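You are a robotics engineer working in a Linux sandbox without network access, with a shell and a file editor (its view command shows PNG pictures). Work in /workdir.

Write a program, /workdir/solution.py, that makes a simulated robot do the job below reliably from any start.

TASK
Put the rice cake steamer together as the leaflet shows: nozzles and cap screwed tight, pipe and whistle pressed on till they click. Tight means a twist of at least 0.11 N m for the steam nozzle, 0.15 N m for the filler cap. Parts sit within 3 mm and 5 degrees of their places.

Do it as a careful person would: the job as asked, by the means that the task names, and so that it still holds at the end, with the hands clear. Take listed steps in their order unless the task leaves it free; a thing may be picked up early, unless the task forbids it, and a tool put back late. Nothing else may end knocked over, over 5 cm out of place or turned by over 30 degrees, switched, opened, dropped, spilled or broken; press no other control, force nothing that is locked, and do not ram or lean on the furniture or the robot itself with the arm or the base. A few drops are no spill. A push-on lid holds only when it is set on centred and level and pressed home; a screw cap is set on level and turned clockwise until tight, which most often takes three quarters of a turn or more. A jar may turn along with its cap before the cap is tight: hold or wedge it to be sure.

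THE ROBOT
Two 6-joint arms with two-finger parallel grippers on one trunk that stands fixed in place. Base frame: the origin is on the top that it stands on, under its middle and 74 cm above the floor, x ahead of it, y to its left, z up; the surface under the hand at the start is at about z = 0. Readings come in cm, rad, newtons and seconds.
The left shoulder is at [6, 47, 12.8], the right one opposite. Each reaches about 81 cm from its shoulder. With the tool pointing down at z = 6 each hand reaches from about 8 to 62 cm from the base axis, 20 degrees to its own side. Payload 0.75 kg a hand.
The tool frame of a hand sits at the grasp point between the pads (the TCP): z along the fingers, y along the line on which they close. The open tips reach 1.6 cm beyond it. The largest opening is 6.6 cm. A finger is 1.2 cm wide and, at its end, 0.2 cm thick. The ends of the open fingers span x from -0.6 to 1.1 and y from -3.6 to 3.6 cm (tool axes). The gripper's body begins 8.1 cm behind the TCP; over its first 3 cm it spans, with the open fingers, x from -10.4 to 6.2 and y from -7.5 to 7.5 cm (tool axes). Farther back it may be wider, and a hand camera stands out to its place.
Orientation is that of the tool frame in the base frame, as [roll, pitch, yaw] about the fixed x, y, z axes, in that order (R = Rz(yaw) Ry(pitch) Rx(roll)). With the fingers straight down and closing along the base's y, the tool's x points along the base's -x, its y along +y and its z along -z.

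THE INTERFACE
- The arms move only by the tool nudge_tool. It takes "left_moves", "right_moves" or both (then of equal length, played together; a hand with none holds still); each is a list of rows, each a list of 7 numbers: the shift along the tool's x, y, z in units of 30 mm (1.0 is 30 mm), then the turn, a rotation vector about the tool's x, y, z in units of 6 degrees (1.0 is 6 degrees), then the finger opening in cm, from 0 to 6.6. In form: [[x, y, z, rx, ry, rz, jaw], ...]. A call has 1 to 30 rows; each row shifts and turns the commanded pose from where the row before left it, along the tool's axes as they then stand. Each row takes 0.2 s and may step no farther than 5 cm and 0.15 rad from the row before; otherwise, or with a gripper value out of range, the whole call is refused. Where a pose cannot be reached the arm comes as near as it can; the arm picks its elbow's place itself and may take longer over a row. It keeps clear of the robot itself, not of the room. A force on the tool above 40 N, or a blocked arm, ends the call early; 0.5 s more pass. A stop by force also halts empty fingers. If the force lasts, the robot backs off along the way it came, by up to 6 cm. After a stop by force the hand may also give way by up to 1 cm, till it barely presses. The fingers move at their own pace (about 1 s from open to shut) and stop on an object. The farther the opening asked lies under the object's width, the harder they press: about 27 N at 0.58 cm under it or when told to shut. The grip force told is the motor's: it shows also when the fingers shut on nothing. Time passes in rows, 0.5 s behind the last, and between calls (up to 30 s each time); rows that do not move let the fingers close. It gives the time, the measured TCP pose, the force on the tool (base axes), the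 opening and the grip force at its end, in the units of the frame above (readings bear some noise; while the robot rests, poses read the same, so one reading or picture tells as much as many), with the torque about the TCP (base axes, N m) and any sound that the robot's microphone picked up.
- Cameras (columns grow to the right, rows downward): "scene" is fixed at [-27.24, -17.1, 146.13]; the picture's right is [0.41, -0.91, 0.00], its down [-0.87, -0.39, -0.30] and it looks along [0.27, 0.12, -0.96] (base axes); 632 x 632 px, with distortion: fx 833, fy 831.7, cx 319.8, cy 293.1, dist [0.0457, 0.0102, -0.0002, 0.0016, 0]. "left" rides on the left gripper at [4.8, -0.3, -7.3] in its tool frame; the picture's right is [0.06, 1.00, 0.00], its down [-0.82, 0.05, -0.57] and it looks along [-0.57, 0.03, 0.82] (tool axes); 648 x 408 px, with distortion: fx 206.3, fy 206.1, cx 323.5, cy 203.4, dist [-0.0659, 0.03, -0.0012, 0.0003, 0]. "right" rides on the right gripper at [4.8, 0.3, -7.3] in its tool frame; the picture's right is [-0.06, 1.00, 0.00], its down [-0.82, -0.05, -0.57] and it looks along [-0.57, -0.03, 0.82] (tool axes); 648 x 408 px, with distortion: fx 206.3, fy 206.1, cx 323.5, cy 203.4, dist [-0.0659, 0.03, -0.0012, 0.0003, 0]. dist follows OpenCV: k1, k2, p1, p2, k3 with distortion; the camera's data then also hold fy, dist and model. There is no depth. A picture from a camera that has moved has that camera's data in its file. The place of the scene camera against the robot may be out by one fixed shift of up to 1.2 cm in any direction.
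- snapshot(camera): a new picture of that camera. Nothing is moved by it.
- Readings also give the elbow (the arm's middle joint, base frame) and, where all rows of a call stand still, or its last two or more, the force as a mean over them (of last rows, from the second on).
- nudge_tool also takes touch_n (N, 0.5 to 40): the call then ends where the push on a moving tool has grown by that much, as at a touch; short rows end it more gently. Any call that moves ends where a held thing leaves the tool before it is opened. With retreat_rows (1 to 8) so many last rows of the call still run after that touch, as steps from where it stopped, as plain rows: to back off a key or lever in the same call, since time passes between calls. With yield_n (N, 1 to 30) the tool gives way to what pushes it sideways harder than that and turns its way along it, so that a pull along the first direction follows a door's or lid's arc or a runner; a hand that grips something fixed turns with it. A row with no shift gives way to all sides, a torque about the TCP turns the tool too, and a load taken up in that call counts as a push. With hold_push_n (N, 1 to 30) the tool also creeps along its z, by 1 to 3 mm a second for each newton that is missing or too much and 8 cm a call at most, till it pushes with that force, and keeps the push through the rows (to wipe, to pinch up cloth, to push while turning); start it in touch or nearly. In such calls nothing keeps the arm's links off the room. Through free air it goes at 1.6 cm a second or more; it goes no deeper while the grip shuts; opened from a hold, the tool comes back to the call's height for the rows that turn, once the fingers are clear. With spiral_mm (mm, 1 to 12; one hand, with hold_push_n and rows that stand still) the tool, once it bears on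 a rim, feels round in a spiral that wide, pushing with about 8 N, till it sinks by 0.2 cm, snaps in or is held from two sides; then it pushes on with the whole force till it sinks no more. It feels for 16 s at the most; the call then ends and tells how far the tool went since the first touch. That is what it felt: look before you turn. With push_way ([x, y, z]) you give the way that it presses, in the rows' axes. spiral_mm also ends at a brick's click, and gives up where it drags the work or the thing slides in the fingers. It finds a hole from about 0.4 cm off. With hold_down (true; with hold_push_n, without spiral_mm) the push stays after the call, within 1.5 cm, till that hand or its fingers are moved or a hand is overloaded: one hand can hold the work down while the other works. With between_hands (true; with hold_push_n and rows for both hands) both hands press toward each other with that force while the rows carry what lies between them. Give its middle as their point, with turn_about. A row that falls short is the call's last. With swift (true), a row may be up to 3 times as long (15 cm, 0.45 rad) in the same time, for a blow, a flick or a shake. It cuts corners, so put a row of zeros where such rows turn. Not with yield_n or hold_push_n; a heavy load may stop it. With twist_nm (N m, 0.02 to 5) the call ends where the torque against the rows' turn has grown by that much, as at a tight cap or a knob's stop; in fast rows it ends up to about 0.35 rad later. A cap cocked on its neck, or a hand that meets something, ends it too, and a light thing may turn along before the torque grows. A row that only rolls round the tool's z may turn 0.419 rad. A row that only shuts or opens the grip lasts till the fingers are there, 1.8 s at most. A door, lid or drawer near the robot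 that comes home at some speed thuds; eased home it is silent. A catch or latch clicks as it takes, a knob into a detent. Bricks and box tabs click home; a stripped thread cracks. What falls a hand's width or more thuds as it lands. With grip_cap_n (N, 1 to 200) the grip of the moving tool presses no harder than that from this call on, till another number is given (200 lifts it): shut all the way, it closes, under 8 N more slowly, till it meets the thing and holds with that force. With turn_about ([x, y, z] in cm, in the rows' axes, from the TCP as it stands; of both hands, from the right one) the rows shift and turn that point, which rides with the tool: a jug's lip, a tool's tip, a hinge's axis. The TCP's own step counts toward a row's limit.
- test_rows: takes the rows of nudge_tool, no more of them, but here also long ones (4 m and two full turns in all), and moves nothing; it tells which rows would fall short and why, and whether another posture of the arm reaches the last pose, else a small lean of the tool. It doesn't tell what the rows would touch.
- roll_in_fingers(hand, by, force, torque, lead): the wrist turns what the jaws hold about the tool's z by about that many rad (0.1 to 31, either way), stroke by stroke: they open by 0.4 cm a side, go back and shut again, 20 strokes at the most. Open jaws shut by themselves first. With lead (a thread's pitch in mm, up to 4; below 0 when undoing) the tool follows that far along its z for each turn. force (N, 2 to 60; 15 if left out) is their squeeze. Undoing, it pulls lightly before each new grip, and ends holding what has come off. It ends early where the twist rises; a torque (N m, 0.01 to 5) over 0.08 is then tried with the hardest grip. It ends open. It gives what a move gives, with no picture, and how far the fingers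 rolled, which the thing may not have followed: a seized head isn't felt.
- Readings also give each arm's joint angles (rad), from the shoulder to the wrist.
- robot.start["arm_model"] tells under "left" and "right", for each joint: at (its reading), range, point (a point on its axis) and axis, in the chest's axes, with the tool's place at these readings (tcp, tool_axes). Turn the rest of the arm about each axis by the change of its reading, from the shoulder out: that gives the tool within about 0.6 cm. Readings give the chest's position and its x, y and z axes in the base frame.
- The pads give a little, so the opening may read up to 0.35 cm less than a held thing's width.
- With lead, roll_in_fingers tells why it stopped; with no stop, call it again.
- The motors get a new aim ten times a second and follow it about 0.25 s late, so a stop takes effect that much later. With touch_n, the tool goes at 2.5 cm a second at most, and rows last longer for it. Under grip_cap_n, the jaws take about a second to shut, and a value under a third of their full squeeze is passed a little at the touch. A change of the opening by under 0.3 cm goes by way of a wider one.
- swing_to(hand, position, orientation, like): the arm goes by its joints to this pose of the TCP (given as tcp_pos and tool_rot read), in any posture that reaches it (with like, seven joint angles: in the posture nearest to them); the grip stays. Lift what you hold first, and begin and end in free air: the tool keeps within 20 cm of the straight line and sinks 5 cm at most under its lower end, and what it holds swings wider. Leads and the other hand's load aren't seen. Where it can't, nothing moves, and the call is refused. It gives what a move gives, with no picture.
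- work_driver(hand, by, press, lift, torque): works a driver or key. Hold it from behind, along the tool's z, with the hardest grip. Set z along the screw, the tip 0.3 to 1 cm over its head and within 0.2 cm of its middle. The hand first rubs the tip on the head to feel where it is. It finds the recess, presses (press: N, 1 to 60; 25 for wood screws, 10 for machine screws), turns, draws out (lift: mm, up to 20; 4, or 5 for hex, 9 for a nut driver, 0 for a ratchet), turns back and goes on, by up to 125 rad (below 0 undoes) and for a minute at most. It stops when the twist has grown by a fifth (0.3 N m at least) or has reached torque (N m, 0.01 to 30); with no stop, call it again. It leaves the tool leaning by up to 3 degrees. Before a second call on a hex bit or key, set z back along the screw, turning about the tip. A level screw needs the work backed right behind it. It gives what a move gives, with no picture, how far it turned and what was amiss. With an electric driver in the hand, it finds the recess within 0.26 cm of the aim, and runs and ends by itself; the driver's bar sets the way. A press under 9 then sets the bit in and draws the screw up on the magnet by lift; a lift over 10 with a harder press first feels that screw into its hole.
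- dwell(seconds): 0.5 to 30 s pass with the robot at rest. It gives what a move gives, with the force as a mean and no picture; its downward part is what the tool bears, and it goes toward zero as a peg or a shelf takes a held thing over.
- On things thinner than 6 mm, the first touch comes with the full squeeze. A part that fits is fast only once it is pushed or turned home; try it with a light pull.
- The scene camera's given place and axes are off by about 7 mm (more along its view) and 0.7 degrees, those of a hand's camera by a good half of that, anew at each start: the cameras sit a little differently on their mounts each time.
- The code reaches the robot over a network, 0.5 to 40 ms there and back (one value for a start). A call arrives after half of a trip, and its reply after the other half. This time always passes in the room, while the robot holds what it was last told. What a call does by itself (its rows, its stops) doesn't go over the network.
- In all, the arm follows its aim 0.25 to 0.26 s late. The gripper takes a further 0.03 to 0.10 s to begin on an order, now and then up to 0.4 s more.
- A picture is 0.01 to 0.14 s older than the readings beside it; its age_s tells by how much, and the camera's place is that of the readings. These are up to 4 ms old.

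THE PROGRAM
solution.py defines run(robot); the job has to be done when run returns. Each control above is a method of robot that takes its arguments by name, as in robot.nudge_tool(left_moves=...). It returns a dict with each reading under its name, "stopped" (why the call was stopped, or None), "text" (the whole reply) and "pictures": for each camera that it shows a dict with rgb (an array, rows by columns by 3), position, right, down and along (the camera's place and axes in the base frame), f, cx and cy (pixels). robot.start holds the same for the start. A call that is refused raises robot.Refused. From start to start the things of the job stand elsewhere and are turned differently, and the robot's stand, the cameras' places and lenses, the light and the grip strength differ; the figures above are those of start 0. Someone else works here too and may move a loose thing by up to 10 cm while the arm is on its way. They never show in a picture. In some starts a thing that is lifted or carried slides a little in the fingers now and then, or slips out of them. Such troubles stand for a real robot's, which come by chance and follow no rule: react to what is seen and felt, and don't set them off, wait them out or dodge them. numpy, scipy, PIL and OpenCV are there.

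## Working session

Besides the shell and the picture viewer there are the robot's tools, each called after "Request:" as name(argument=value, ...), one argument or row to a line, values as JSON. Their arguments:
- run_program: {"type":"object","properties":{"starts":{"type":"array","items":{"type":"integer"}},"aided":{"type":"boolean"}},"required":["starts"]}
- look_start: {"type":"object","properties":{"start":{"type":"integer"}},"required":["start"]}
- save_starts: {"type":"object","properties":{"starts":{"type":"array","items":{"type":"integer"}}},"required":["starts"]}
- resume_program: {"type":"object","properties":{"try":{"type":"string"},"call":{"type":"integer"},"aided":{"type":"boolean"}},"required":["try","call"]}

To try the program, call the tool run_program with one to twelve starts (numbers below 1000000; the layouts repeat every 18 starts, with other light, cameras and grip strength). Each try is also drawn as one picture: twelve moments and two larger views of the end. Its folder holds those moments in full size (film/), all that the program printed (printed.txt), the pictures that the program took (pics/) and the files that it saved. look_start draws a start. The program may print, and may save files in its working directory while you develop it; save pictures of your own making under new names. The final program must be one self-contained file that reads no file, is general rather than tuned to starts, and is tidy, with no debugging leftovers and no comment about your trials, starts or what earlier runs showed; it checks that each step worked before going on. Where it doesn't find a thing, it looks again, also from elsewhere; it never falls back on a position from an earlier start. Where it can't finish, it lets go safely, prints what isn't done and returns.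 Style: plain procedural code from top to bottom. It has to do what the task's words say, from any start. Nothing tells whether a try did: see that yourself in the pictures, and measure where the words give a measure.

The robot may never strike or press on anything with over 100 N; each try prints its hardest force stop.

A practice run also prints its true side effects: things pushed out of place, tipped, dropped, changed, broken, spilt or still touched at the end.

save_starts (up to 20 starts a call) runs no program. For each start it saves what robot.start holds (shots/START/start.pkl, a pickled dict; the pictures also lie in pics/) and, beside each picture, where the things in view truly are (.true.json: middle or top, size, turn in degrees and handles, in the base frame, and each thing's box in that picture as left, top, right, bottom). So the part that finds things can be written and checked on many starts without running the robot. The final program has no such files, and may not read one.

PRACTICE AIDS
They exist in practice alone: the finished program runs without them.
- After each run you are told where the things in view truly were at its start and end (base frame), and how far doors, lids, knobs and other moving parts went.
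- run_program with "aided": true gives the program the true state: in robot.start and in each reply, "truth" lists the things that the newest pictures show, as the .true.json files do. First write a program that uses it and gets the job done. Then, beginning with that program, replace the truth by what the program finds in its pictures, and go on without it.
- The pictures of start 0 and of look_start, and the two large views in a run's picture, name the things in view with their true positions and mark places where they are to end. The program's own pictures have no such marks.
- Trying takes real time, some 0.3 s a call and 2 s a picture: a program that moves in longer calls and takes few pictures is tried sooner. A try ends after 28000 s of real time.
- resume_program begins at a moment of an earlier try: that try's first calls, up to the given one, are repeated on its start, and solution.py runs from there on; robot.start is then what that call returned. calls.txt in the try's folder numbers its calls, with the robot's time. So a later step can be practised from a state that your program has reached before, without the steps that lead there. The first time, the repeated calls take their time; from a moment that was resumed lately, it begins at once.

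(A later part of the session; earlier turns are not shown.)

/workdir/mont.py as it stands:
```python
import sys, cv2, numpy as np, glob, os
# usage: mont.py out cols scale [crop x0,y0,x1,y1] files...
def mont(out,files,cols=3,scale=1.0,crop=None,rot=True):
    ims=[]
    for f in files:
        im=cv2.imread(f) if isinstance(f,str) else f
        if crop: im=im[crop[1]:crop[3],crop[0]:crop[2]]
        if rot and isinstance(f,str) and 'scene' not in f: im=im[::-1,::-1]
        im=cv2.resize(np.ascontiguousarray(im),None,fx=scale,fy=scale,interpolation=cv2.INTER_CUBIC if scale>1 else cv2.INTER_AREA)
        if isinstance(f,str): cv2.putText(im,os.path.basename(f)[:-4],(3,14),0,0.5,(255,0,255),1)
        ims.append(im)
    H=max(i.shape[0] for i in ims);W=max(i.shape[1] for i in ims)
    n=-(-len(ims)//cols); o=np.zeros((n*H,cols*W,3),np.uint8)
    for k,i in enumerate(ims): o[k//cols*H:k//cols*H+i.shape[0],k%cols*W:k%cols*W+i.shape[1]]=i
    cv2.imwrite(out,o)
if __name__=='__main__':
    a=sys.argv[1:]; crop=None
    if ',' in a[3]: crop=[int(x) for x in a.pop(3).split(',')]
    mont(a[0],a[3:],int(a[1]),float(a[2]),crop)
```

```bash
cd /workdir; cat src/e_steps.py
```

```text
# ---------------------------------------------------------------- looking round

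# Poses of the left hand to look from (x, y, z, yaw, lean); the right hand's are their mirror image.
MAT_VIEWS = [(24, 29, 22, 0, 0), (20, 30, 17, -50, 20), (20, 24, 20, -90, -15), (10, 24, 19, -90, -15),
             (7, 27, 18, -140, 0)]
BOILER_VIEWS = [(17, 4, 22, -90, 0), (16, -2, 19, -80, 0), (19, 0, 19, -45, 0), (17, 5, 19, 0, 0),
                (18, 5, 19, -135, 10), (15, 0, 19, -90, 25)]
WIDER_VIEWS = [(30, 40, 20, 0, 0), (28, 32, 20, -90, -10), (22, 38, 22, 40, 0), (14, 30, 22, -90, -20),
               (12, 16, 22, -90, -20), (25, 16, 24, -70, -20), (26, 4, 26, -80, -10), (12, 6, 26, -90, -10)]


def station(arm, x, y, z, yaw, lean=0):
    return frame([x, y * arm["side"], z], pointing(yaw * arm["side"], lean))


def park(arm):
    pose = station(arm, 24, 36, 26, -30)
    if world["boiler"] is None:
        move(arm, raised(tool_now(arm), 1), pose)
    else:
        travel(arm, pose)


def take_over(arm):
    """Only one hand works at a time; the other waits out of the way."""
    if world["busy"] not in (None, arm["hand"]):
        park(arms[world["busy"]])
    world["busy"] = arm["hand"]


def survey(arm):
    """Calibrates an arm, and finds the boiler and the parts on that arm's side."""
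    known = world["boiler"]
    world["busy"] = arm["hand"]
    for extra in (0, 2, 4):
        views = []
        for place in MAT_VIEWS + BOILER_VIEWS:
            move(arm, raised(station(arm, *place), extra))
            views.append(look(arm))
        parts = solve_survey(arm, views[:len(MAT_VIEWS)], views[len(MAT_VIEWS):], STOCK[arm["hand"]])
        if parts is not None:
            if known is not None and norm((known - world["boiler"])[:2, 3]) < 4:
                arm["base"], world["boiler"] = known @ inv(world["boiler"]), known
                for part in parts:
                    part["foot"] = apply(arm["base"], part["foot"])
            world["parts"] += parts
            trace("survey", [(p["kind"], p["foot"][:2].round(1).tolist()) for p in parts])
            return
    raise Trouble("the boiler was not found")


def tour(arm, places):
    """Pictures from those of the places that the hand can get to, lifted clear of all that stands about."""
    take_over(arm)
    for place in places:
        poses = (raised(station(arm, *place), up) for up in range(0, 13, 2))
        pose = next((pose for pose in poses if room(arm, [pose, raised(pose, -2)], arm["width"]) > 2), None)
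        if pose is not None and allowed(arm, [pose]):
            travel(arm, pose)
            yield look(arm)


def find_boiler(arm):
    for view in tour(arm, BOILER_VIEWS + WIDER_VIEWS):
        match = match_boiler(view, 0.03)
        if match:
            trace("boiler found again", (match[0] - world["boiler"])[:2, 3])
            world["boiler"] = match[0]
            return
    raise Trouble("the boiler was not found")


def track_boiler(view, seat):
    """Corrects the boiler's pose from what shows on it about where it was, mainly from the thing at the seat.
    Returns how many things were seen, whether that one was, and how far the seat has shifted."""
    model, seen, weights = [], [], []
    for fitting in in_sight():
        hit = norm(foot_of(fitting) - view["eye"][:3, 3]) < 28 and locate(view, fitting["kind"], foot_of(fitting), 1)
        if hit and hit[1] > 0.45:
            model.append(complex(*foot_of(fitting)[:2]))
            seen.append(complex(*hit[0][:2]))
            weights.append(10 if norm(fitting["at"][:2] - seat[:2]) < 1 else 1)
    trace("  boiler", ["%s%.2f%+.2fj" % ("*" * (w > 1), (b - a).real, (b - a).imag) for a, b, w in zip(model, seen, weights)])
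    if not model:
        return 0, False, np.inf
    model, seen, weights = np.array(model), np.array(seen), np.array(weights)
    a, b = np.average(model, weights=weights), np.average(seen, weights=weights)
    angle = np.angle(np.vdot(model - a, weights * (seen - b)) + 10)
    origin = b - np.exp(1j * angle) * a
    world["boiler"] = planar(origin.real, origin.imag, angle) @ world["boiler"]
    return len(model), weights.max() > 1, abs(b - a)


def missing(hand):
    """How many parts of each kind from that hand's side are neither on the boiler nor at a known place."""
    known = [thing.get("part", thing["kind"]) for thing in world["parts"] + world["fittings"]]
    return {kind: count - known.count(kind) for kind, count in STOCK[hand].items() if count > known.count(kind)}


def take_stock(hand):
    """Checks the places of the loose parts on one side, and searches ever more widely for those that are gone."""
    views = list(tour(arms[hand], MAT_VIEWS))
    for part in [part for part in world["parts"] if part["kind"] in STOCK[hand]]:
        hits = [hit for hit in (locate(view, part["kind"], part["foot"], 0.6) for view in views) if hit]
        if sum(hit[1] ** 3 for hit in hits) > 0.2:
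            part["foot"] = max(hits, key=lambda hit: hit[1])[0]
        else:
            forget(part)
    other = "left" if hand == "right" else "right"
    for arm, places in ((arms[hand], []), (arms[hand], WIDER_VIEWS), (arms[other], WIDER_VIEWS[4:] + MAT_VIEWS)):
        if missing(hand):
            views += tour(arm, places)
            found = gather(views, missing(hand), lambda kind: [MAT, 0, DECK] + [MAT + 0.8] * (kind == "ring"), 0.5,
                           world["parts"] + world["fittings"])
            trace("stock: missing", missing(hand), "found", [(p["kind"], p["foot"].round(1), round(p["merit"], 2)) for p in found])
            world["parts"] += found


def forget(part):
    world["parts"] = [other for other in world["parts"] if other is not part]


# ---------------------------------------------------------------- picking up

def on_rib(part):
    return part["kind"] == "ring" and MAT + 0.4 < part["foot"][2] < DECK - 1


def grasp_pose(kind, foot, yaw, lean=0, along=0.35):
    """along: where the part's axis crosses the ends of the pads, on the tool's x."""
    tip = GRIPS[kind][1] + 0.5 * np.sin(np.radians(abs(lean)))
    if on_rib(dict(kind=kind, foot=foot)):
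        tip = -0.1
    return frame(foot + [0, 0, tip], pointing(yaw, lean)) @ frame([-along, 0, -1.55])


def opening_for(kind):
    return 2 * GRIPS[kind][0] + 1.2


def clearance(kind):
    """How far the fingers must rise from their grip to be clear of the part."""
    return height(kind) - GRIPS[kind][1] + 1.5


def reaches(arm, kind, foot, lean):
    """Whether the hand gets a part to a place at that lean without stretching."""
    way = foot - arm["points"][1]
    pose = grasp_pose(kind, foot + [0, 0, 4], np.degrees(np.arctan2(way[1], way[0])), abs(lean))
    return norm(reach_of(arm, pose)) < 57


def grasp_yaw(arm, part, lean, margin):
    kind, yaws = part["kind"], YAWS
    if on_rib(part):
        places = np.array([p["foot"][:2] for p in world["parts"] if p["kind"] in STOCK["right"]])
        row = np.linalg.eigh(np.cov(places.T))[1][:, 1]
        yaws = yaws[abs(np.cos(np.radians(yaws)) * row[0] + np.sin(np.radians(yaws)) * row[1]) < 0.72]
    elif kind == "ring" and lean:
        return None
    return best_yaw(arm, lambda yaw: [raised(grasp_pose(kind, part["foot"], yaw, lean), up)
                                      for up in (clearance(kind) + 1.5, 0)], opening_for(kind), [part], yaws, margin)


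def fetch(kind, seat):
    """Picks up a part of a kind so that the hand can take it to its seat, by way of the spare spot if need be."""
    parts = sorted((part for part in world["parts"] if part["kind"] == kind), key=lambda part: -part["foot"][0])
    for goal, margin in ((seat, 0.8), (SPARE, 0.8), (seat, 0.2), (SPARE, 0.2)):
        for part, lean, arm in product(parts, (0, 15, 25, -15, 35, -25), arms.values()):
            if reaches(arm, kind, part["foot"], lean) and reaches(arm, kind, apply(world["boiler"], goal), lean):
                yaw = grasp_yaw(arm, part, lean, margin)
                if yaw is not None:
                    pick(arm, part, yaw, lean)
                    part["relayed"] = goal is SPARE
                    return
    raise Trouble("no %s was found within reach" % kind)


def pick(arm, part, yaw, lean):
    kind = part["kind"]
    trace("pick", kind, part["foot"].round(1), arm["hand"], "yaw", yaw, "lean", lean)
    take_over(arm)
    arm["jaw"] = opening_for(kind)
    travel(arm, raised(grasp_pose(kind, part["foot"], yaw, lean), clearance(kind) + 3.5))
    for lift, leeway, precision in ((clearance(kind), 0.7, (0.15, 0.3)), (0, 0.3, (0.08, 0.12))):
        hit = locate(look(arm), kind, part["foot"])
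        trace("  seen", hit and ((hit[0] - part["foot"])[:2], np.round(hit[1:], 2)))
        if hit is None or norm(hit[0] - part["foot"]) > leeway:
            raise Trouble("the %s is not where it was" % kind)
        part["foot"] = hit[0]
        settle(arm, raised(grasp_pose(kind, part["foot"], yaw, lean), lift), *precision)
    set_jaw(arm, 0, GRIPS[kind][2])
    if not grips(arm, kind):
        raise Trouble("the fingers did not close on the %s" % kind)
    part.update(grip=inv(tool_now(arm)) @ frame(part["foot"]), quality=0)
    arm["held"] = part
    go(arm, raised(tool_now(arm), 3), pace=1)
    measure_grip(arm, look(arm))


def grips(arm, kind):
    return abs(arm["width"] + 0.1 - 2 * GRIPS[kind][0]) < 0.3


def measure_grip(arm, view):
    """Measures how the held part sits in the fingers; if it has slid, searches for it along them."""
    part = arm["held"]
    kind, slack = part["kind"], np.array([0.1, 0.1, 0.1, 0.03, 0.03, 0])
    pose, quality, _ = fit(view, kind, view["tool"] @ part["grip"], slack, (6, 3, 1.5, 1.25))
    if quality < max(0.45, 0.85 * part["quality"]):
        pads = frame([0.35, 0, 1])
        for x, z, tilt in ((x, z, t) for x in (-0.4, 0, 0.4) for z in (-0.4, 0, 0.4, 0.8) for t in (-0.25, 0, 0.25)):
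            slid = pads @ frame([x, 0, z], turn([0, tilt, 0])) @ inv(pads) @ part["grip"]
            other, better, _ = fit(view, kind, view["tool"] @ slid, slack * [2, 1, 2, 1, 3, 1], (6, 3, 1.5, 1.25))
            if better > quality + 0.03:
                pose, quality = other, better
    grip = inv(view["tool"]) @ pose
    trace("  grip", grip[:3, 3] - part["grip"][:3, 3], np.degrees(grip[:2, 2] - part["grip"][:2, 2]).round(1), "q %.2f w %.2f" % (quality, arm["width"]))
    if quality < 0.3 or not grips(arm, kind):
        raise Trouble("the %s does not sit in the fingers" % kind)
    part.update(grip=grip, quality=quality)


# ---------------------------------------------------------------- putting on

def holding_pose(part, seat, yaw, up=0):
    """The tool pose that has the held part upright, so far above a place on the boiler."""
    axis = pointing(yaw) @ part["grip"][:3, 2]
    about = np.cross(axis, [0, 0, 1])
    R = turn(about / (norm(about) + 1e-9) * np.arctan2(norm(about), axis[2])) @ pointing(yaw)
    return frame(apply(world["boiler"], seat) + [0, 0, up] - R @ part["grip"][:3, 3], R)


def held_foot(arm):
    return apply(inv(world["boiler"]) @ tool_now(arm), arm["held"]["grip"][:3, 3])


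def carry(arm, seat):
    """Brings the held part to just above what it is to go onto. Returns the yaw of the hand."""
    part, below = arm["held"], stack(seat)
    entry = max([seat[2]] + [thing["at"][2] + height(thing["kind"]) for thing in below]) - seat[2]

    def viewing(yaw):
        aside = max(0, 2.5 + 6 * part["grip"][0, 2])
        return holding_pose(part, seat, yaw, entry + 3) @ frame([-aside, 0, 0])

    yaws = YAWS
    for _ in range(5):
        yaw = best_yaw(arm, lambda yaw: [holding_pose(part, seat, yaw, entry + 2), viewing(yaw),
                                         holding_pose(part, seat, yaw)], arm["width"] + 1, below, yaws)
        if yaw is None:
            raise Trouble("the hand has no room at the place of the %s" % part["kind"])
        travel(arm, viewing(yaw))
        view = look(arm)
        measure_grip(arm, view)
        blot(view, apply(view["tool"], hand_points(arm, 0)[-16:]), view["free"])
        count, seen, shift = track_boiler(view, seat)
        if count == 0:
            find_boiler(arm)
        elif shift < 0.5 and (seen or count > 2 or not below):
            break
        elif shift < 0.5:
            yaws = yaws[abs(yaws - yaw) > 20]
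    else:
        raise Trouble("the place of the %s is not in sight" % part["kind"])
    go(arm, holding_pose(part, seat, yaw, entry + 2), pace=1.5)
    for _ in range(3):
        pose = holding_pose(part, seat, yaw, entry + 0.4)
        settle(arm, pose)
        measure_grip(arm, look(arm))
        if norm((holding_pose(part, seat, yaw, entry + 0.4) - pose)[:3, 3]) < 0.1:
            break
    return yaw


def lower(arm, seat, yaw):
    """Lowers the held part onto a seat, and presses it home if it is one that clicks."""
    part = arm["held"]
    kind = part["kind"]
    clicks = kind in ("pipe", "whistle") and bool(stack(seat))
    world["heard"] = ""
    if kind == "ring" and stack(seat):
        go(arm, holding_pose(part, seat, yaw, 1.15), pace=0.2)
        check_level(arm, seat, 1.15)
    up = max(-0.15, DECK + 0.15 - apply(holding_pose(part, seat, yaw), hand_points(arm, arm["width"])[:24])[:, 2].min())
    go(arm, holding_pose(part, seat, yaw, up), pace=0.3, push=1)
    for push in (4, 8, 12, 16):
        if clicks and not clicked() and held_foot(arm)[2] < seat[2] + 0.5:
            go(arm, holding_pose(part, seat, yaw, -0.3), pace=0.3, push=push)
    check_level(arm, seat, max(up, 0))
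    if clicks and not clicked():
        raise Trouble("the %s did not click" % kind)


def check_level(arm, seat, up):
    """Makes sure that the held part is upright and has come down to so far above its seat."""
    measure_grip(arm, look(arm))
    tilt = norm((tool_now(arm) @ arm["held"]["grip"])[:2, 2])
    trace("  lowered", held_foot(arm) - seat, "to %.2f tilt %.2f" % (up, tilt), world["heard"])
    if held_foot(arm)[2] > seat[2] + up + 0.3 or tilt > 0.11:
        raise Trouble("the %s did not go home" % arm["held"]["kind"])


def clicked():
    return "snap" in world["heard"] or "click" in world["heard"]


def let_go(arm):
    part = arm["held"]
    part["foot"] = apply(tool_now(arm), part["grip"][:3, 3])
    set_jaw(arm, opening_for(part["kind"]))
    arm["held"] = None
    go(arm, raised(tool_now(arm), clearance(part["kind"]) + 1), pace=1.2)


def sits(arm, fitting):
    """Whether a picture shows the fitting at its place: from where the hand is, else from elsewhere."""
    def shows(view):
        hit = locate(view, fitting["kind"], foot_of(fitting), 0.5)
        trace("  sits", hit and ((hit[0] - foot_of(fitting))[:2], np.round(hit[1:], 2)))
        return hit and hit[1] > 0.42 and norm(hit[0] - foot_of(fitting)) < 0.4

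    x, y, z = foot_of(fitting) * [1, arm["side"], 1]
    places = [(x, y + 2, z + height(fitting["kind"]) + 6, yaw, lean) for yaw, lean in ((-90, 20), (-50, 20), (-120, 10))]
    return shows(look(arm)) or any(shows(view) for view in tour(arm, places))


def put_on(kind, seat):
    """Gets a part of a kind onto a seat, where it becomes a fitting of the boiler."""
    for _ in range(2):
        if not any(arm["held"] for arm in arms.values()):
            fetch(kind, seat)
        arm = arms[world["busy"]]
        part = arm["held"]
        goal = SPARE if part["relayed"] else seat
        lower(arm, goal, carry(arm, goal))
        let_go(arm)
        if goal is seat:
            fitting = dict(kind="ringed neck" if kind == "ring" else kind, part=kind, at=seat, turned=0)
            forget(part)
            world["fittings"].append(fitting)
            if sits(arm, fitting):
                return fitting
            world["fittings"].pop()
            break
        part["foot"][2] = DECK
    raise Trouble("the %s does not show at its place" % kind)


def draw_back(kind):
    """After a trouble: draws back, with the part only if the fingers really have it."""
    arm = arms[world["busy"]]
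    if arm["held"]:
        set_jaw(arm, 0, GRIPS[kind][2])
        if not grips(arm, kind):
            forget(arm["held"])
            arm["held"] = None
    if not arm["held"]:
        set_jaw(arm, min(6.6, max(arm["width"] + 0.6, opening_for(kind))))
    up = next((up for up in (5, 3, 1) if norm(reach_of(arm, raised(tool_now(arm), up))) < 59.5), 0)
    move(arm, raised(tool_now(arm), up), pace=1)


# ---------------------------------------------------------------- screwing

STROKE = 180


def twist(arm, pose, degrees, push=0, step=8, **options):
    """Rolls the wrist clockwise at a pose. Returns the reply and how far the wrist went."""
    q = posture(arm, pose)
    way = np.sign(posture(arm, raised(pose, -0.5)) - q) * [0, 1, 0, 0, 0, 0] * (push > 0)
    sense, start = arm["axes"][5] @ arm["tool"][:3, 2], arm["q"][5]
    rolls = start + sense * np.radians(np.r_[np.arange(step, degrees, step), degrees, degrees])
    reply = send(arm, [np.r_[(q + lead(arm, q, way, push))[:5], roll] for roll in rolls], **options)
    return reply, np.degrees(arm["q"][5] - start) * sense


def screw(fitting, seat):
    """Turns a part that rests on its thread until it is down on its seat and resists."""
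    kind = fitting["kind"]
    depth, torque = THREADS[kind]
    hands = sorted(arms.values(), key=lambda arm: norm(foot_of(fitting) - arm["points"][1]) - 8 * (arm["hand"] == world["busy"]))
    arm = next((arm for arm in hands if reaches(arm, kind, foot_of(fitting), 0)), hands[0])

    def pose_at(yaw):
        return grasp_pose(kind, foot_of(fitting), yaw, along=0)

    take_over(arm)
    yaw = best_yaw(arm, lambda yaw: [raised(pose_at(yaw), 4)] + [pose_at(yaw - d) for d in range(0, STROKE + 1, 30)],
                   opening_for(kind), stack(seat), YAWS)
    if yaw is None:
        raise Trouble("the hand has no room to turn the %s" % kind)
    arm["jaw"] = opening_for(kind)
    travel(arm, raised(pose_at(yaw), clearance(kind) + 1))
    if not track_boiler(look(arm), seat)[1]:
        raise Trouble("the %s is not on its thread" % kind)
    for _ in range(12):
        settle(arm, pose_at(yaw), 0.08, 0.15)
        set_jaw(arm, 0, 16)
        if not grips(arm, kind):
            raise Trouble("the fingers did not close on the %s" % kind)
        reply, angle = twist(arm, pose_at(yaw), STROKE, push=2 * (fitting["turned"] == 0), twist_nm=0.15)
        fitting["turned"] += angle
        fitting["at"] = seat + [0, 0, depth * max(0, 1 - fitting["turned"] / 1080)]
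        slack = np.array([0.2, 0.2, 0.3, 0.02, 0.02, 0])
        pose, quality, _ = fit(look(arm), kind, frame(foot_of(fitting)), slack, (6, 3, 1.5, 1.25))
        trace("  stroke %.0f" % fitting["turned"], apply(inv(world["boiler"]), pose[:3, 3]) - seat, "q %.2f" % quality, reply[arm["hand"] + "_ft_torque"][2], world["heard"])
        if quality > 0.45:
            world["boiler"] = frame((pose[:3, 3] - foot_of(fitting)) * [0.7, 0.7, 0]) @ world["boiler"]
        down = fitting["turned"] > 1000 or pose[2, 3] < seat[2] + 0.1
        tight = down and angle < STROKE - 50 and nip(arm, torque)
        set_jaw(arm, opening_for(kind))
        if tight:
            fitting["at"] = seat
            go(arm, raised(tool_now(arm), clearance(kind) + 1), pace=1.2)
            return
    raise Trouble("the %s does not get tight" % kind)


def nip(arm, torque):
    """Turns on slowly, the grip setting a limit to the twist. Returns whether the part resists enough."""
    for force in (16, 24):
        set_jaw(arm, 0, force)
        reply, _ = twist(arm, tool_now(arm), 22, step=2)
        trace("  nip", force, _, reply[arm["hand"] + "_ft_torque"][2], world["heard"])
        if reply[arm["hand"] + "_ft_torque"][2] > torque + 0.09:
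            return True
    return False


# ---------------------------------------------------------------- the job

def do_step(kind, seat):
    fitting = None
    for attempt in range(8):
        try:
            if attempt:
                draw_back(kind)
                if fitting is None and not arms[world["busy"]]["held"]:
                    take_stock("left" if kind in STOCK["left"] else "right")
            fitting = fitting or put_on(kind, seat + [0, 0, THREADS.get(kind, [0])[0]])
            if kind in THREADS:
                screw(fitting, seat)
            return
        except Trouble as trouble:
            print("Trouble:", trouble)
            trace("TROUBLE", trouble)
    raise Trouble("the %s could not be put on" % kind)


def withdraw(kind):
    """Sets down what the hand still holds, and takes the hand away."""
    arm = arms[world["busy"]]
    try:
        draw_back(kind)
        if arm["held"]:
            go(arm, holding_pose(arm["held"], SPARE, carry(arm, SPARE), 0.1), pace=0.3)
            let_go(arm)
        park(arm)
    except Trouble as trouble:
        print("The hand could not be withdrawn:", trouble)


def run(robot):
    set_up(robot)
    todo = list(JOB)
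    try:
        for arm in arms.values():
            aim_afresh(arm)
            park(arm)
        for hand in ("left", "right"):
            take_over(arms[hand])
            survey(arms[hand])
        for hand in ("right", "left"):
            if missing(hand):
                take_stock(hand)
        while todo:
            kind, place, level = todo[0]
            mark("s%d" % (len(JOB) - len(todo)))
            do_step(kind, np.r_[place, DECK + level])
            todo.pop(0)
        park(arms[world["busy"]])
    except Trouble as trouble:
        print("Stopped: %s. Not done: %s." % (trouble, ", ".join(kind for kind, _, _ in todo) or "nothing"))
        trace("GAVE UP", trouble)
        withdraw((todo or JOB)[0][0])
```

```bash
cd /workdir; cat build.py dev/wrap.py dev/ed.py sum.py seg.sh calls.py; cat dev/off.py; ls runs; nproc; free -g; df -h /workdir | tail -1
```

```text
# usage: build.py [experiment.py|-] [run_dir state]
import sys,glob,base64,pickle
a=sys.argv[1:]
s=''.join(open(f).read() for f in sorted(glob.glob('/workdir/src/*.py')))
if a and a[0]!='-': s+='\n\n'+open(a[0]).read()
st=None
if len(a)>2:
    b=open(f'/workdir/runs/{a[1]}/state_{a[2]}.pkl','rb').read();st=base64.b64encode(b).decode();print('resume at call',pickle.loads(b)[0])
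s+='\n_STATE = %r\n'%st+open('/workdir/dev/wrap.py').read()
compile(s,'s','exec');open('/workdir/solution.py','w').write(s)


# ---- development wrapper ----
import pickle as _pk, time as _tm, base64 as _b64
np.set_printoptions(precision=2, suppress=True, linewidth=200)
_out = open('trace.txt', 'w')
def trace(*a):
    print('%4d' % _W.count, *a, file=_out, flush=True)
def mark(name):
    _pk.dump((_W.count, arms, {k: v for k, v in world.items() if k != 'robot'}), open('state_%s.pkl' % name, 'wb'))
    trace('== mark', name)
class _Log:
    def __init__(s, robot):
        s._r = robot; s.start = robot.start; s.Refused = robot.Refused; s.log = []; s.count = 0
        s._add('start', {}, robot.start)
    def _add(s, name, kw, r):
        d = {k: v for k, v in r.items() if k != 'pictures'}
        d['pictures'] = {c: {k: v for k, v in p.items() if k != 'rgb'} for c, p in (r.get('pictures') or {}).items()}
        st = _pk.dumps((arms, {k: v for k, v in world.items() if k != 'robot'})) if name == 'snapshot' else None
        s.log.append(dict(call=name, kw=kw, r=d, note={}, n=s.count, state=st, aim={h: (a['aim'].copy()) for h, a in arms.items() if 'aim' in a}))
    def __getattr__(s, name):
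        def f(**kw):
            s.count += 1
            r = getattr(s._r, name)(**kw)
            s._add(name, kw, r)
            return r
        return f
_run = globals().get('experiment') or run
def run(robot):
    global _W
    _W = _Log(robot)
    if _STATE:
        _W.count, a, w = _pk.loads(_b64.b64decode(_STATE)); arms.update(a); world.update(w, robot=_W)
    t0 = _tm.time()
    try:
        _run(_W)
        trace('END real %.0f cpu %.0f' % (_tm.time() - t0, _tm.process_time()))
    except Exception:
        import traceback
        trace('CRASH', traceback.format_exc()[-700:]); print('CRASH')
    finally:
        _pk.dump(_W.log, open('log.pkl', 'wb'))
def sub(f,*pairs):
    f='/workdir/src/'+f
    s=open(f).read()
    for a,b in pairs:
        assert s.count(a)==1,(f,a,s.count(a))
        s=s.replace(a,b)
    open(f,'w').write(s)
def between(f,start,end,new):
    f='/workdir/src/'+f
    s=open(f).read()
    assert s.count(start)==1,(start,s.count(start))
    i=s.index(start);j=s.index(end,i+len(start)) if end else len(s)
    open(f,'w').write(s[:i]+new+s[j:])
# summary of the last batch: troubles and outliers only
import sys,glob,os,re
runs=sorted(os.listdir('runs'));b=sys.argv[1] if len(sys.argv)>1 else runs[-1][:3]
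for d in [r for r in runs if r.startswith(b)]:
    L=open(f'runs/{d}/trace.txt').read().split('\n');step='-';out=[]
    for l in L:
        m=re.search(r'mark (\w+)',l)
        if m: step=m.group(1)
        if re.search('TROUBLE|GAVE|CRASH|END|stock|found again|unsettled|Error',l) or 'STOPPED' in l and 'torque grew' not in l: out.append(step+' '+l.strip()[:130])
    print(d,'|',' '.join(l.split()[-1] if l.split()[-1][0].isdigit() else l.split()[-2] for l in L if ' nip ' in l));print('\n'.join('    '+o for o in out[:int(sys.argv[2]) if len(sys.argv)>2 else 10]))
#!/bin/bash
awk "/mark $2\$/{f=1} /mark $3\$/{f=0} f" /workdir/runs/$1/trace.txt | cut -c1-150
# usage: calls.py run n0 n1 : tool pose relative to the boiler for each call
from dev.off import *
import pickle
G=program();d=sys.argv[1];n0,n1=map(int,sys.argv[2:4]);name=sys.argv[4] if len(sys.argv)>4 else None
log,_=load(d,False);st=None
for e in log:
    if e.get('state'): st=e['state']
    if n0<=e['n']<=n1 and e['call'] not in('test_rows',):
        a,w=pickle.loads(st);G['arms'].clear();G['arms'].update(a);G['world'].clear();G['world'].update(w)
        if e['call']=='snapshot':
            print(e['n'],'snapshot',[(t['name'],t['centre'],t['tilt']) for t in things(e['r'].get('truth',[])) if name and name in t['name']]);continue
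        r=e['r'];G['world']['heard']='';G['note'](r);h=w['busy'];arm=G['arms'][h];T=np.linalg.inv(w['boiler'])@G['tool_now'](arm)
        rows=e['kw'].get(h+'_moves',[])
        print(e['n'],e['call'],len(rows),'t %.1f'%r['clock'],'tcp',T[:3,3],'foot',arm['held'] and G['held_foot'](arm),'F',r[h+'_contact_force'],'w',r[h+'_grip_width'],r[h+'_grip_force'],'tz',r[h+'_ft_torque'][2],r.get('heard') or '',(r['stopped'] or '')[:70])
from dev.lib import *
import glob as _g
def program():
    G={}
    exec(compile(''.join(open(f).read() for f in sorted(_g.glob('/workdir/src/*.py'))),'prog','exec'),G)
    return G
def views_of(G,d):
    log,sh=load(d)
    class R: start=log[0]['r']
    G['arms'].clear();G['set_up'](R);V={'left':[],'right':[]}
    for s in sh[3:]:
        if s['cam']=='scene': continue
        a=G['arms'][s['cam']];G['note'](s['r']);v=dict(s['pic'])
        v.update(q=G['inverse'](a,G['camera_pose'](v)@np.linalg.inv(a['mount']),a['q']),width=a['width'],note=s['note'],i=s['i'],truth=s['truth']);V[s['cam']].append(v)
    return log,V
def draw(G,v,items,im=None,k=2):
    if im is None: im=cv2.resize(v['rgb'][:,:,::-1],None,fx=k,fy=k,interpolation=cv2.INTER_CUBIC)
    for kind,T,col in items:
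        if np.ndim(T)==1: T=G['frame'](T)
        for p in G['contour'](v,kind,T)[1]: cv2.circle(im,tuple(np.clip((p+.5)*k,-999,9999).astype(int).tolist()),1 if k>3 else 0,col,-1)
    return im
def shots(G,d):
    "yields (n, arm, view) with the program's state restored as it was at each snapshot"
    import pickle
    log,sh=load(d)
    for s in sh:
        e=log[s['i']]
        if e['call']!='snapshot' or s['cam']=='scene': continue
        a,w=pickle.loads(e['state']);G['arms'].clear();G['arms'].update(a);G['world'].clear();G['world'].update(w)
        arm=a[s['cam']];v=dict(s['pic'])
        v.update(q=G['inverse'](arm,G['camera_pose'](v)@np.linalg.inv(arm['mount']),arm['q']),width=arm['width'],truth=s['truth'],file=s.get('file'))
        yield e['n'],arm,G['develop'](arm,v)
def shot(G,d,n):
    for k,arm,v in shots(G,d):
        if k==n: return arm,v
def tile(G,v,kind,pose,size=380,label=''):
    if np.ndim(pose)==1: pose=G['frame'](pose)
    uv=G['contour'](v,kind,pose)[1];c=(uv.min(0)+uv.max(0))/2;h=max(np.ptp(uv,axis=0).max()*.62,10);k=size/(2*h)
    M=np.array([[-k,0,size/2+k*c[0]],[0,-k,size/2+k*c[1]]])
    im=cv2.warpAffine(np.ascontiguousarray(v['rgb'][:,:,::-1]),M,(size,size),flags=cv2.INTER_CUBIC)
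    im=(255*(im/255)**.75).astype(np.uint8)
    for p in uv@M[:,:2].T+M[:,2]: cv2.circle(im,(int(p[0]),int(p[1])),1,(0,255,0),-1)
    cv2.putText(im,label,(3,14),0,.5,(255,0,255),1);return im
def sheet(tiles,cols,f='v/a.png'):
    tiles=tiles+[0*tiles[0]]*(-len(tiles)%cols)
    cv2.imwrite(f,np.vstack([np.hstack(tiles[i:i+cols]) for i in range(0,len(tiles),cols)]))
002_start0
003_start0
003_start1
003_start5
004_start0
005_start0
006_start0
006_start10
006_start7
007_start11
007_start13
007_start15
007_start2
007_start3
007_start4
007_start6
007_start8
008_start3
009_start3
010_start3
011_start3
012_start3
013_start3
014_start3
015_start3
016_start3
017_start3
018_start3
019_start3
020_start3
021_start3
022_start3
023_start0
023_start3
024_start0
024_start1
024_start2
024_start3
024_start4
024_start5
025_start5
026_start0
027_start0
028_start0
028_start1
028_start10
028_start11
028_start12
028_start16
028_start2
028_start4
028_start6
028_start7
028_start8
028_start9
2
               total        used        free      shared  buff/cache   available
Mem:               3           0           3           0           0           3
Swap:              0           0           0
/dev/vda        252G  3.0G   79G   4% /
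```

```bash
cd /workdir; ls runs/028_start10 runs/028_start10/film; cat runs/028_start10/calls.txt | head -5; python3 sum.py 028 8 | cut -c1-170; cat dev/lib.py
```

```text
runs/028_start10:
calls.txt
film
film.png
log.pkl
pics
printed.txt
solution.py
state_s0.pkl
state_s1.pkl
state_s10.pkl
state_s11.pkl
state_s12.pkl
state_s13.pkl
state_s14.pkl
state_s15.pkl
state_s2.pkl
state_s3.pkl
state_s4.pkl
state_s5.pkl
state_s6.pkl
state_s7.pkl
state_s8.pkl
state_s9.pkl
trace.txt

runs/028_start10/film:
00_0s.png
01_55s.png
02_107s.png
03_137s.png
04_198s.png
05_284s.png
06_402s.png
07_559s.png
08_776s.png
09_909s.png
10_1064s.png
11_1200s.png
1 0.8 s swing_to
2 3.5 s nudge_tool
3 4.2 s swing_to
4 7.8 s nudge_tool
5 9.9 s nudge_tool
028_start0 | 0.15 0.48 0.24 0.1 0.09 0.28 0.08 0.42 0.01 0.24
    s2 163 TROUBLE the nozzle is not where it was
    s2 180 stock: missing {'nozzle': 1} found [('nozzle', array([ 25.8, -30.3,   0.8]), np.float64(1.48))]
    s7 539 TROUBLE the whistle did not go home
    s7 556 TROUBLE the whistle did not click
    s7 572 TROUBLE the whistle did not click
    s7 588 TROUBLE the whistle did not click
    s7 602 TROUBLE the whistle did not click
    s7 619 TROUBLE the whistle did not click
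028_start1 | 0.36 0.37 0.31 0.33 0.14 0.19 0.41
    - 65 stock: missing {'mould': 1} found [('mould', array([11.7, 35.4,  0.8]), np.float64(0.95))]
    s7 516 TROUBLE the whistle did not go home
    s7 526 TROUBLE the whistle did not go home
    s11 609 TROUBLE the mould is not where it was
    s11 626 stock: missing {'mould': 1} found [('mould', array([11.2, 33.5,  0.8]), np.float64(1.53))]
    s15 743 END real 1343 cpu 53
028_start10 | 0.49 0.4 0.25 0.16 0.31 0.37
    - 65 stock: missing {'mould': 1} found [('mould', array([13.3, 35.7,  0.8]), np.float64(0.59))]
    s1 110 TROUBLE the cap did not go home
    s1 130 TROUBLE the cap is not on its thread
    s4 347   STOPPED stopped in row 8 (right hand): the held thing left the tool; the commanded pose is now the
    s4 348 TROUBLE the right hand was stopped on its way
    s4 366 stock: missing {'nozzle': 1} found [('nozzle', array([ 11.7, -21.8,   0.8]), np.float64(0.96))]
    s15 751 END real 1258 cpu 52
028_start11 | 
    s0 89 boiler found again [1.91 9.6 ]
    s0 89 TROUBLE the hand has no room at the place of the ring
    s0 91 TROUBLE the hand has no room at the place of the ring
    s0 93 TROUBLE the hand has no room at the place of the ring
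    s0 95 TROUBLE the hand has no room at the place of the ring
    s0 97 TROUBLE the hand has no room at the place of the ring
    s0 99 TROUBLE the hand has no room at the place of the ring
    s0 101 TROUBLE the hand has no room at the place of the ring
028_start12 | 
    - 3 GAVE UP a place is out of the left hand's reach
    - 3 CRASH le "solution.py", line 707, in park
    - KeyError: None
028_start16 | 0.27 0.14 0.07 0.14 0.48 0.47 0.02 0.17 0.37 0.21
    s1 155 TROUBLE the cap is not on its thread
    s1 162 TROUBLE the cap is not on its thread
    s1 169 TROUBLE the cap is not on its thread
    s1 176 TROUBLE the cap is not on its thread
    s3 351 TROUBLE the nozzle did not go home
    s12 752 TROUBLE the lid did not go home
    s13 793   unsettled [-0.04  0.06 -0.7 ] 0.8329339456247203
    s13 793 TROUBLE the hand does not get to its place
028_start2 | 0.25 0.26 0.35 0.29 0.12 0.24
    s2 175 boiler found again [ 0.19 -0.09]
    s2 187 boiler found again [ 0.06 -0.01]
    s15 718 END real 1291 cpu 52
028_start4 | 0.37 0.22 0.11 0.04 0.03 0.04 0.25 0.22 0.49
    - 65 stock: missing {'mould': 2} found [('mould', array([ 9.2, 33.4,  0.8]), np.float64(1.28)), ('mould', array([14.9, 35.5,  0.8]),
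    s1 127 TROUBLE the cap is not on its thread
    s3 350   STOPPED stopped in row 10 (left hand): the held thing left the tool; the commanded pose is now the
    s15 795 END real 1318 cpu 51
028_start6 | 0.41 0.4 0.38 0.41 0.09 0.24
    s6 478 TROUBLE the pipe did not go home
    s6 490 TROUBLE the pipe did not go home
    s7 512 TROUBLE the whistle is not where it was
    s7 529 stock: missing {'whistle': 1} found [('whistle', array([ 24.1, -32.3,   0.8]), np.float64(1.45))]
    s8 575 boiler found again [-0.08  0.03]
    s15 756 TROUBLE the place of the lid is not in sight
    s15 773 TROUBLE the place of the lid is not in sight
    s15 790 TROUBLE the place of the lid is not in sight
028_start7 | 0.27 0.33 0.43 0.11 0.18 0.29 0.26
    - 65 stock: missing {'mould': 2} found [('mould', array([ 7.6, 33.9,  0.8]), np.float64(1.32)), ('mould', array([14.5, 34.4,  0.8]),
    s0 87 TROUBLE the ring did not go home
    s1 131 TROUBLE the cap is not on its thread
    s7 552 TROUBLE the whistle did not go home
    s7 568 TROUBLE the whistle did not click
    s7 585 TROUBLE the whistle did not click
    s7 600 TROUBLE the whistle did not click
    s7 614 TROUBLE the whistle did not click
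028_start8 | 0.44 0.32 0.22 0.37 0.16 0.39
    s4 331 TROUBLE the nozzle did not go home
    s7 519 TROUBLE the whistle did not go home
    s13 668 TROUBLE the lid did not go home
    s15 728 END real 1246 cpu 50
028_start9 | 
    - 65 stock: missing {'mould': 1} found [('mould', array([11.6, 35.5,  0.8]), np.float64(0.53))]
    s1 129 TROUBLE the cap is not on its thread
    s1 135 TROUBLE the cap is not on its thread
    s1 141 TROUBLE the cap is not on its thread
    s1 147 TROUBLE the cap is not on its thread
    s1 153 TROUBLE the cap is not on its thread
    s1 159 TROUBLE the cap is not on its thread
    s1 165 TROUBLE the cap is not on its thread
import numpy as np, cv2, pickle, glob, json, os, sys
from scipy.spatial.transform import Rotation as Rot
np.set_printoptions(precision=2,suppress=True,linewidth=170)
sys.path.insert(0,'/workdir')
from mont import mont
def load(d, rgb=True):
    d='/workdir/runs/'+d if not d.startswith('/') else d
    log=pickle.load(open(d+'/log.pkl','rb'))
    files={c:sorted(glob.glob(f'{d}/pics/*_{c}.png'),key=lambda f:int(os.path.basename(f).split('_')[0])) for c in('left','right','scene')}
    n={c:0 for c in files}; last=None; shots=[]
    for i,e in enumerate(log):
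        if 'clock' in e['r']: last=e['r']
        for c,p in e['r']['pictures'].items():
            p=dict(p); p['file']=files[c][n[c]] if n[c]<len(files[c]) else None; n[c]+=1
            if rgb and p['file']: p['rgb']=cv2.imread(p['file'])[:,:,::-1].copy()
            shots.append(dict(cam=c,pic=p,r=last,i=i,truth=e['r'].get('truth'),note=e['note']))
    return log,shots
def campose(p):
    R=np.array([p['right'],p['down'],p['along']]).T
    u,_,vt=np.linalg.svd(R)
    return np.array(p['position'],float),u@vt
def proj(p,Xc):
    Xc=np.asarray(Xc,float)
    x=Xc[...,0]/Xc[...,2];y=Xc[...,1]/Xc[...,2];k1,k2,p1,p2,k3=p['dist'];r2=x*x+y*y
    g=1+r2*(k1+r2*(k2+r2*k3))
    return np.stack([p['f']*(x*g+2*p1*x*y+p2*(r2+2*x*x))+p['cx'],p['fy']*(y*g+p1*(r2+2*y*y)+2*p2*x*y)+p['cy']],-1)
def K(p): return np.array([[p['f'],0,p['cx']],[0,p['fy'],p['cy']],[0,0,1]])
def rays(p,uv):
    x=cv2.undistortPointsIter(np.asarray(uv,float).reshape(-1,1,2),K(p),np.array(p['dist'],float),None,None,(3,50,1e-9)).reshape(-1,2)
    return np.c_[x,np.ones(len(x))]
def things(t): return t['things'] if isinstance(t,dict) else t
def fk(m,q,full=False):
    R=np.eye(3);t=np.zeros(3);ax=[];pt=[]
    for j in (0,1,3,4,5,6):
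        a=np.array(m['axis'][j],float);a/=np.linalg.norm(a);p=np.array(m['point'][j])
        ax.append(R@a);pt.append(R@p+t+[0,0,12.8])
        Q=Rot.from_rotvec(a*(q[j]-m['at'][j])).as_matrix()
        t=t+R@(p-Q@p);R=R@Q
    u,_,vt=np.linalg.svd(np.array(m['tool_axes']).T)
    o=(R@np.array(m['tcp'])+t+[0,0,12.8],R@u@vt)
    return o+(np.array(ax),np.array(pt)) if full else o
def pose(r,h):
    return np.array(r[h+'_tcp_pos']), Rot.from_euler('xyz',r[h+'_tool_rot']).as_matrix()
J=[0,1,3,4,5,6]
def ik(m,p,R,q):
    q=np.array(q,float)
    for _ in range(20):
        t,Q,ax,pt=fk(m,q,True)
        e=np.r_[p-t,20*Rot.from_matrix(R@Q.T).as_rotvec()]
        if abs(e).max()<1e-4: break
        A=np.c_[np.cross(ax,t-pt),20*ax].T
        q[J]+=np.linalg.solve(A.T@A+1e-3*np.eye(6),A.T@e)
    return q
```

View /workdir/start0/pics/000_scene.png

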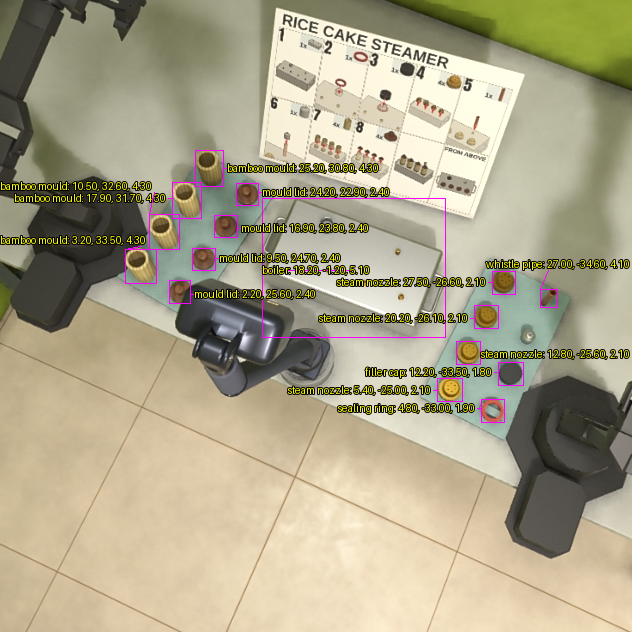

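```bash
cd /workdir; python3 calls.py 028_start4 330 356 | cut -c1-190; ./seg.sh 028_start4 s3 s4 | tail -22
```

```text
330 nudge_tool 3 t 595.5 tcp [-3.51  3.32 10.1 ] foot None F [0.1, -4.4, 1.1] w 5.12 0.0 tz 0.04  
331 nudge_tool 3 t 597.2 tcp [-3.46  3.29 10.1 ] foot None F [0.5, -4.0, 0.1] w 3.83 15.6 tz 0.03  
332 nudge_tool 24 t 598.3 tcp [-3.44  3.29 10.11] foot None F [0.6, 2.6, 0.7] w 3.83 15.5 tz -0.22  stopped in row 3 (left hand): the torque grew by the amount asked; the
333 swing_to 0 t 599.0 tcp [-3.45  3.34 10.11] foot None F [-1.0, -0.7, -3.3] w 3.83 16.1 tz -0.05  
334 snapshot []
335 nudge_tool 3 t 600.2 tcp [-3.43  3.31 10.11] foot None F [-0.8, 0.3, -3.2] w 3.83 15.7 tz -0.06  
336 nudge_tool 12 t 603.1 tcp [-3.74  3.36 10.13] foot None F [-2.6, -0.4, -1.0] w 3.89 14.2 tz 0.11  
337 nudge_tool 3 t 604.2 tcp [-3.73  3.37 10.14] foot None F [-2.2, 0.2, -2.4] w 3.85 19.8 tz 0.05  
338 nudge_tool 12 t 607.1 tcp [-4.28  3.66 10.17] foot None F [-3.1, 3.2, 0.2] w 3.52 19.6 tz 0.04  
339 nudge_tool 3 t 608.6 tcp [-3.91  3.63 10.18] foot None F [0.2, -0.8, -2.0] w 5.12 0.0 tz 0.03  
340 nudge_tool 10 t 611.1 tcp [-3.54  3.42 10.61] foot None F [-0.1, -3.0, -0.6] w 5.12 0.0 tz 0.02  
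341 nudge_tool 3 t 612.4 tcp [-3.44  3.5  10.51] foot None F [0.5, -2.0, -0.5] w 5.12 0.1 tz 0.02  
342 nudge_tool 3 t 613.5 tcp [-3.47  3.46 10.48] foot None F [-0.3, 0.8, -1.8] w 5.12 0.2 tz -0.05  
343 nudge_tool 3 t 615.2 tcp [-3.43  3.4  10.49] foot None F [0.5, -2.2, -1.0] w 3.84 15.4 tz 0.03  
344 nudge_tool 24 t 616.3 tcp [-3.82  3.1  10.53] foot None F [-0.6, -4.5, 0.5] w 3.68 14.3 tz -0.09  stopped in row 3 (left hand): the torque grew by the amount asked; the
345 swing_to 0 t 617.0 tcp [-3.82  3.09 10.53] foot None F [-0.1, -3.0, -0.7] w 3.64 13.1 tz 0.11  
346 snapshot []
347 nudge_tool 3 t 618.2 tcp [-3.76  3.03 10.53] foot None F [0.0, -2.0, -0.8] w 3.64 13.0 tz 0.1  
348 nudge_tool 12 t 621.1 tcp [-4.6   3.01 10.55] foot None F [-6.5, 1.7, -3.5] w 2.76 14.8 tz 0.03  
349 nudge_tool 3 t 622.2 tcp [-4.6   3.01 10.55] foot None F [-6.2, 1.2, -4.6] w 2.75 19.3 tz 0.0  
350 nudge_tool 12 t 624.6 tcp [-5.38  3.08 10.62] foot None F [-0.4, 1.3, -1.2] w 0.0 25.8 tz 0.04  stopped in row 10 (left hand): the held thing left the tool; the comma
351 swing_to 0 t 625.3 tcp [-5.41  3.07 10.62] foot None F [-1.0, -1.9, -0.2] w 0.0 25.9 tz 0.01  
352 nudge_tool 3 t 627.0 tcp [-5.39  3.03 10.63] foot None F [0.4, 0.3, -0.6] w 5.1 0.1 tz 0.0  
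353 nudge_tool 9 t 629.3 tcp [-3.35  3.45 10.3 ] foot None F [0.5, -0.5, 0.0] w 5.1 0.1 tz 0.02  
354 nudge_tool 3 t 630.4 tcp [-3.38  3.41 10.33] foot None F [0.2, 1.6, -0.6] w 5.1 0.2 tz 0.0  
355 nudge_tool 3 t 631.7 tcp [-3.43  3.37 10.34] foot None F [-0.6, 4.5, -2.4] w 5.1 0.1 tz -0.03  
356 nudge_tool 3 t 633.4 tcp [-3.33  3.31 10.36] foot None F [0.8, 5.5, 0.2] w 3.85 15.5 tz -0.02  
 280   grip [ 0.04 -0.01 -0.03] [-0.4  0.6] q 0.60 w 3.88
 280   lowered [-0.05 -0.04 -0.05] to 0.00 tilt 0.01 
 283   sits (array([-0.05, -0.03]), array([0.62, 1.  , 0.85]))
 289   boiler ['-0.08+0.01j', '-0.05+0.00j', '-0.13+0.03j', '*-0.12+0.02j']
 297   stroke 179 [ 0.07 -0.    0.37] q 0.61 0.07 
 303   stroke 359 [0.03 0.01 0.3 ] q 0.65 0.08 
 308   stroke 539 [-0.02  0.16  0.21] q 0.59 0.02 
 315   stroke 719 [0.   0.06 0.16] q 0.62 0.07 
 320   stroke 898 [-0.01  0.08  0.09] q 0.60 0.05 
 326   stroke 1078 [-0.01  0.04  0.02] q 0.60 0.15 
 332   STOPPED stopped in row 3 (left hand): the torque grew by the amount asked; the commanded pose is n
 334   stroke 1090 [-0.09  0.08 -0.06] q 0.58 -0.22 
 336   nip 16 21.63311820635098 0.11 
 338   nip 24 21.631048067845782 0.04 
 344   STOPPED stopped in row 3 (left hand): the torque grew by the amount asked; the commanded pose is n
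 346   stroke 1098 [ 0.   -0.    0.14] q 0.26 -0.09 
 348   nip 16 21.805947307105694 0.03 
 350   STOPPED stopped in row 10 (left hand): the held thing left the tool; the commanded pose is now the
 351   nip 24 15.19295556243881 0.04 
 357   STOPPED stopped in row 5 (left hand): the torque grew by the amount asked; the commanded pose is n
 359   stroke 1132 [-0.1   0.13  0.05] q 0.24 -0.13 
 361   nip 16 20.741084461508887 0.25 
```

```bash
cd /workdir; python3 calls.py 028_start10 336 350 nozzle | cut -c1-260; ./seg.sh 028_start10 s4 s5 | head -20; grep -c "" runs/028_start10/printed.txt
```

```text
336 snapshot [('steam nozzle', [13.4, 12.3, 9.7], 0), ('steam nozzle', [13.5, 5.7, 9.7], 0), ('steam nozzle', [12.8, -21.5, 2.1], 0), ('steam nozzle', [5.4, -21.9, 2.1], 0)]
337 nudge_tool 6 t 612.0 tcp [ -4.21 -23.46   6.64] foot None F [-0.6, 0.1, -1.0] w 5.11 0.1 tz -0.01  
338 nudge_tool 3 t 613.1 tcp [ -4.28 -23.55   6.54] foot None F [0.3, 0.8, 1.5] w 5.11 0.0 tz -0.03  
339 snapshot [('steam nozzle', [13.4, 12.3, 9.7], 0), ('steam nozzle', [13.5, 5.7, 9.7], 0), ('steam nozzle', [12.8, -21.5, 2.1], 0), ('steam nozzle', [5.4, -21.9, 2.1], 0)]
340 nudge_tool 6 t 614.9 tcp [ -4.41 -23.68   2.83] foot None F [-2.6, -3.6, -1.5] w 5.11 0.1 tz 0.0  
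341 nudge_tool 3 t 616.0 tcp [ -4.32 -23.56   2.74] foot None F [-0.9, -2.0, -1.0] w 5.11 0.0 tz -0.01  
342 nudge_tool 3 t 617.1 tcp [ -4.29 -23.67   2.69] foot None F [-0.8, -0.5, -1.7] w 5.11 0.0 tz -0.01  
343 nudge_tool 3 t 618.8 tcp [ -4.3  -23.68   2.69] foot None F [0.7, 1.3, 0.4] w 3.8 19.1 tz -0.01  
344 nudge_tool 6 t 620.6 tcp [ -4.34 -23.74   5.55] foot None F [-0.3, 0.3, -2.9] w 3.8 19.2 tz -0.01  
345 snapshot [('steam nozzle', [13.4, 12.3, 9.7], 0), ('steam nozzle', [13.5, 5.7, 9.7], 0), ('steam nozzle', [12.8, -21.6, 5.0], 0), ('steam nozzle', [5.4, -21.9, 2.1], 0)]
347 nudge_tool 16 t 622.8 tcp [ -4.01 -16.97  12.36] foot [ -4.13 -17.36  10.48] F [0.5, 7.1, -0.3] w 0.35 0.0 tz -0.02  stopped in row 8 (right hand): the held thing left the tool; the comma
348 swing_to 0 t 623.5 tcp [ -3.93 -17.12  12.35] foot [ -4.04 -17.51  10.47] F [0.3, 4.6, -0.4] w 0.0 13.8 tz 0.03  
349 nudge_tool 3 t 624.6 tcp [ -3.95 -17.13  12.35] foot [ -4.06 -17.51  10.47] F [0.7, 4.3, -0.1] w 0.0 14.1 tz 0.0  
350 nudge_tool 3 t 626.8 tcp [ -3.95 -17.13  12.35] foot [ -4.06 -17.51  10.47] F [-0.5, -0.4, 1.0] w 5.07 0.1 tz -0.04  
 332 == mark s4
 333 pick nozzle [ 12.3 -21.7   0.8] right yaw 78 lean 0
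 336   seen (array([-0.02, -0.01]), array([0.61, 1.  , 0.97]))
 339   seen (array([-0.03, -0.03]), array([0.64, 1.  , 0.95]))
 345   grip [-0.   -0.05  0.04] [-0.4  0.2] q 0.60 w 3.80
 347   STOPPED stopped in row 8 (right hand): the held thing left the tool; the commanded pose is now the
 348 TROUBLE the right hand was stopped on its way
 366 stock: missing {'nozzle': 1} found [('nozzle', array([ 11.7, -21.8,   0.8]), np.float64(0.96))]
 367 pick nozzle [ 11.7 -21.8   0.8] right yaw 78 lean 0
 369   seen (array([-0.01,  0.01]), array([0.63, 1.  , 0.95]))
 372   seen (array([-0.02, -0.  ]), array([0.66, 1.  , 0.92]))
 376   grip [ 0.01 -0.    0.05] [-0.3  0.2] q 0.62 w 3.81
 379   grip [ 0.01 -0.    0.01] [-0.4  0.1] q 0.61 w 3.81
 379   boiler ['*0.01-0.00j', '0.02-0.00j', '0.00-0.01j']
 382   grip [ 0.03 -0.02  0.3 ] [0.3 0.3] q 0.55 w 3.81
 386   grip [-0.02  0.02  0.07] [-0.2 -0.4] q 0.60 w 3.81
 388   grip [-0.   -0.01  0.02] [-0.2  0.2] q 0.62 w 3.82
 388   lowered [ 0.04 -0.03 -0.11] to 0.00 tilt 0.01 
 391   sits (array([-0.04, -0.02]), array([0.6 , 1.  , 0.97]))
 396   boiler ['-0.03-0.00j', '-0.02+0.00j', '0.01+0.01j', '-0.02-0.02j', '*-0.03-0.02j']
3
```

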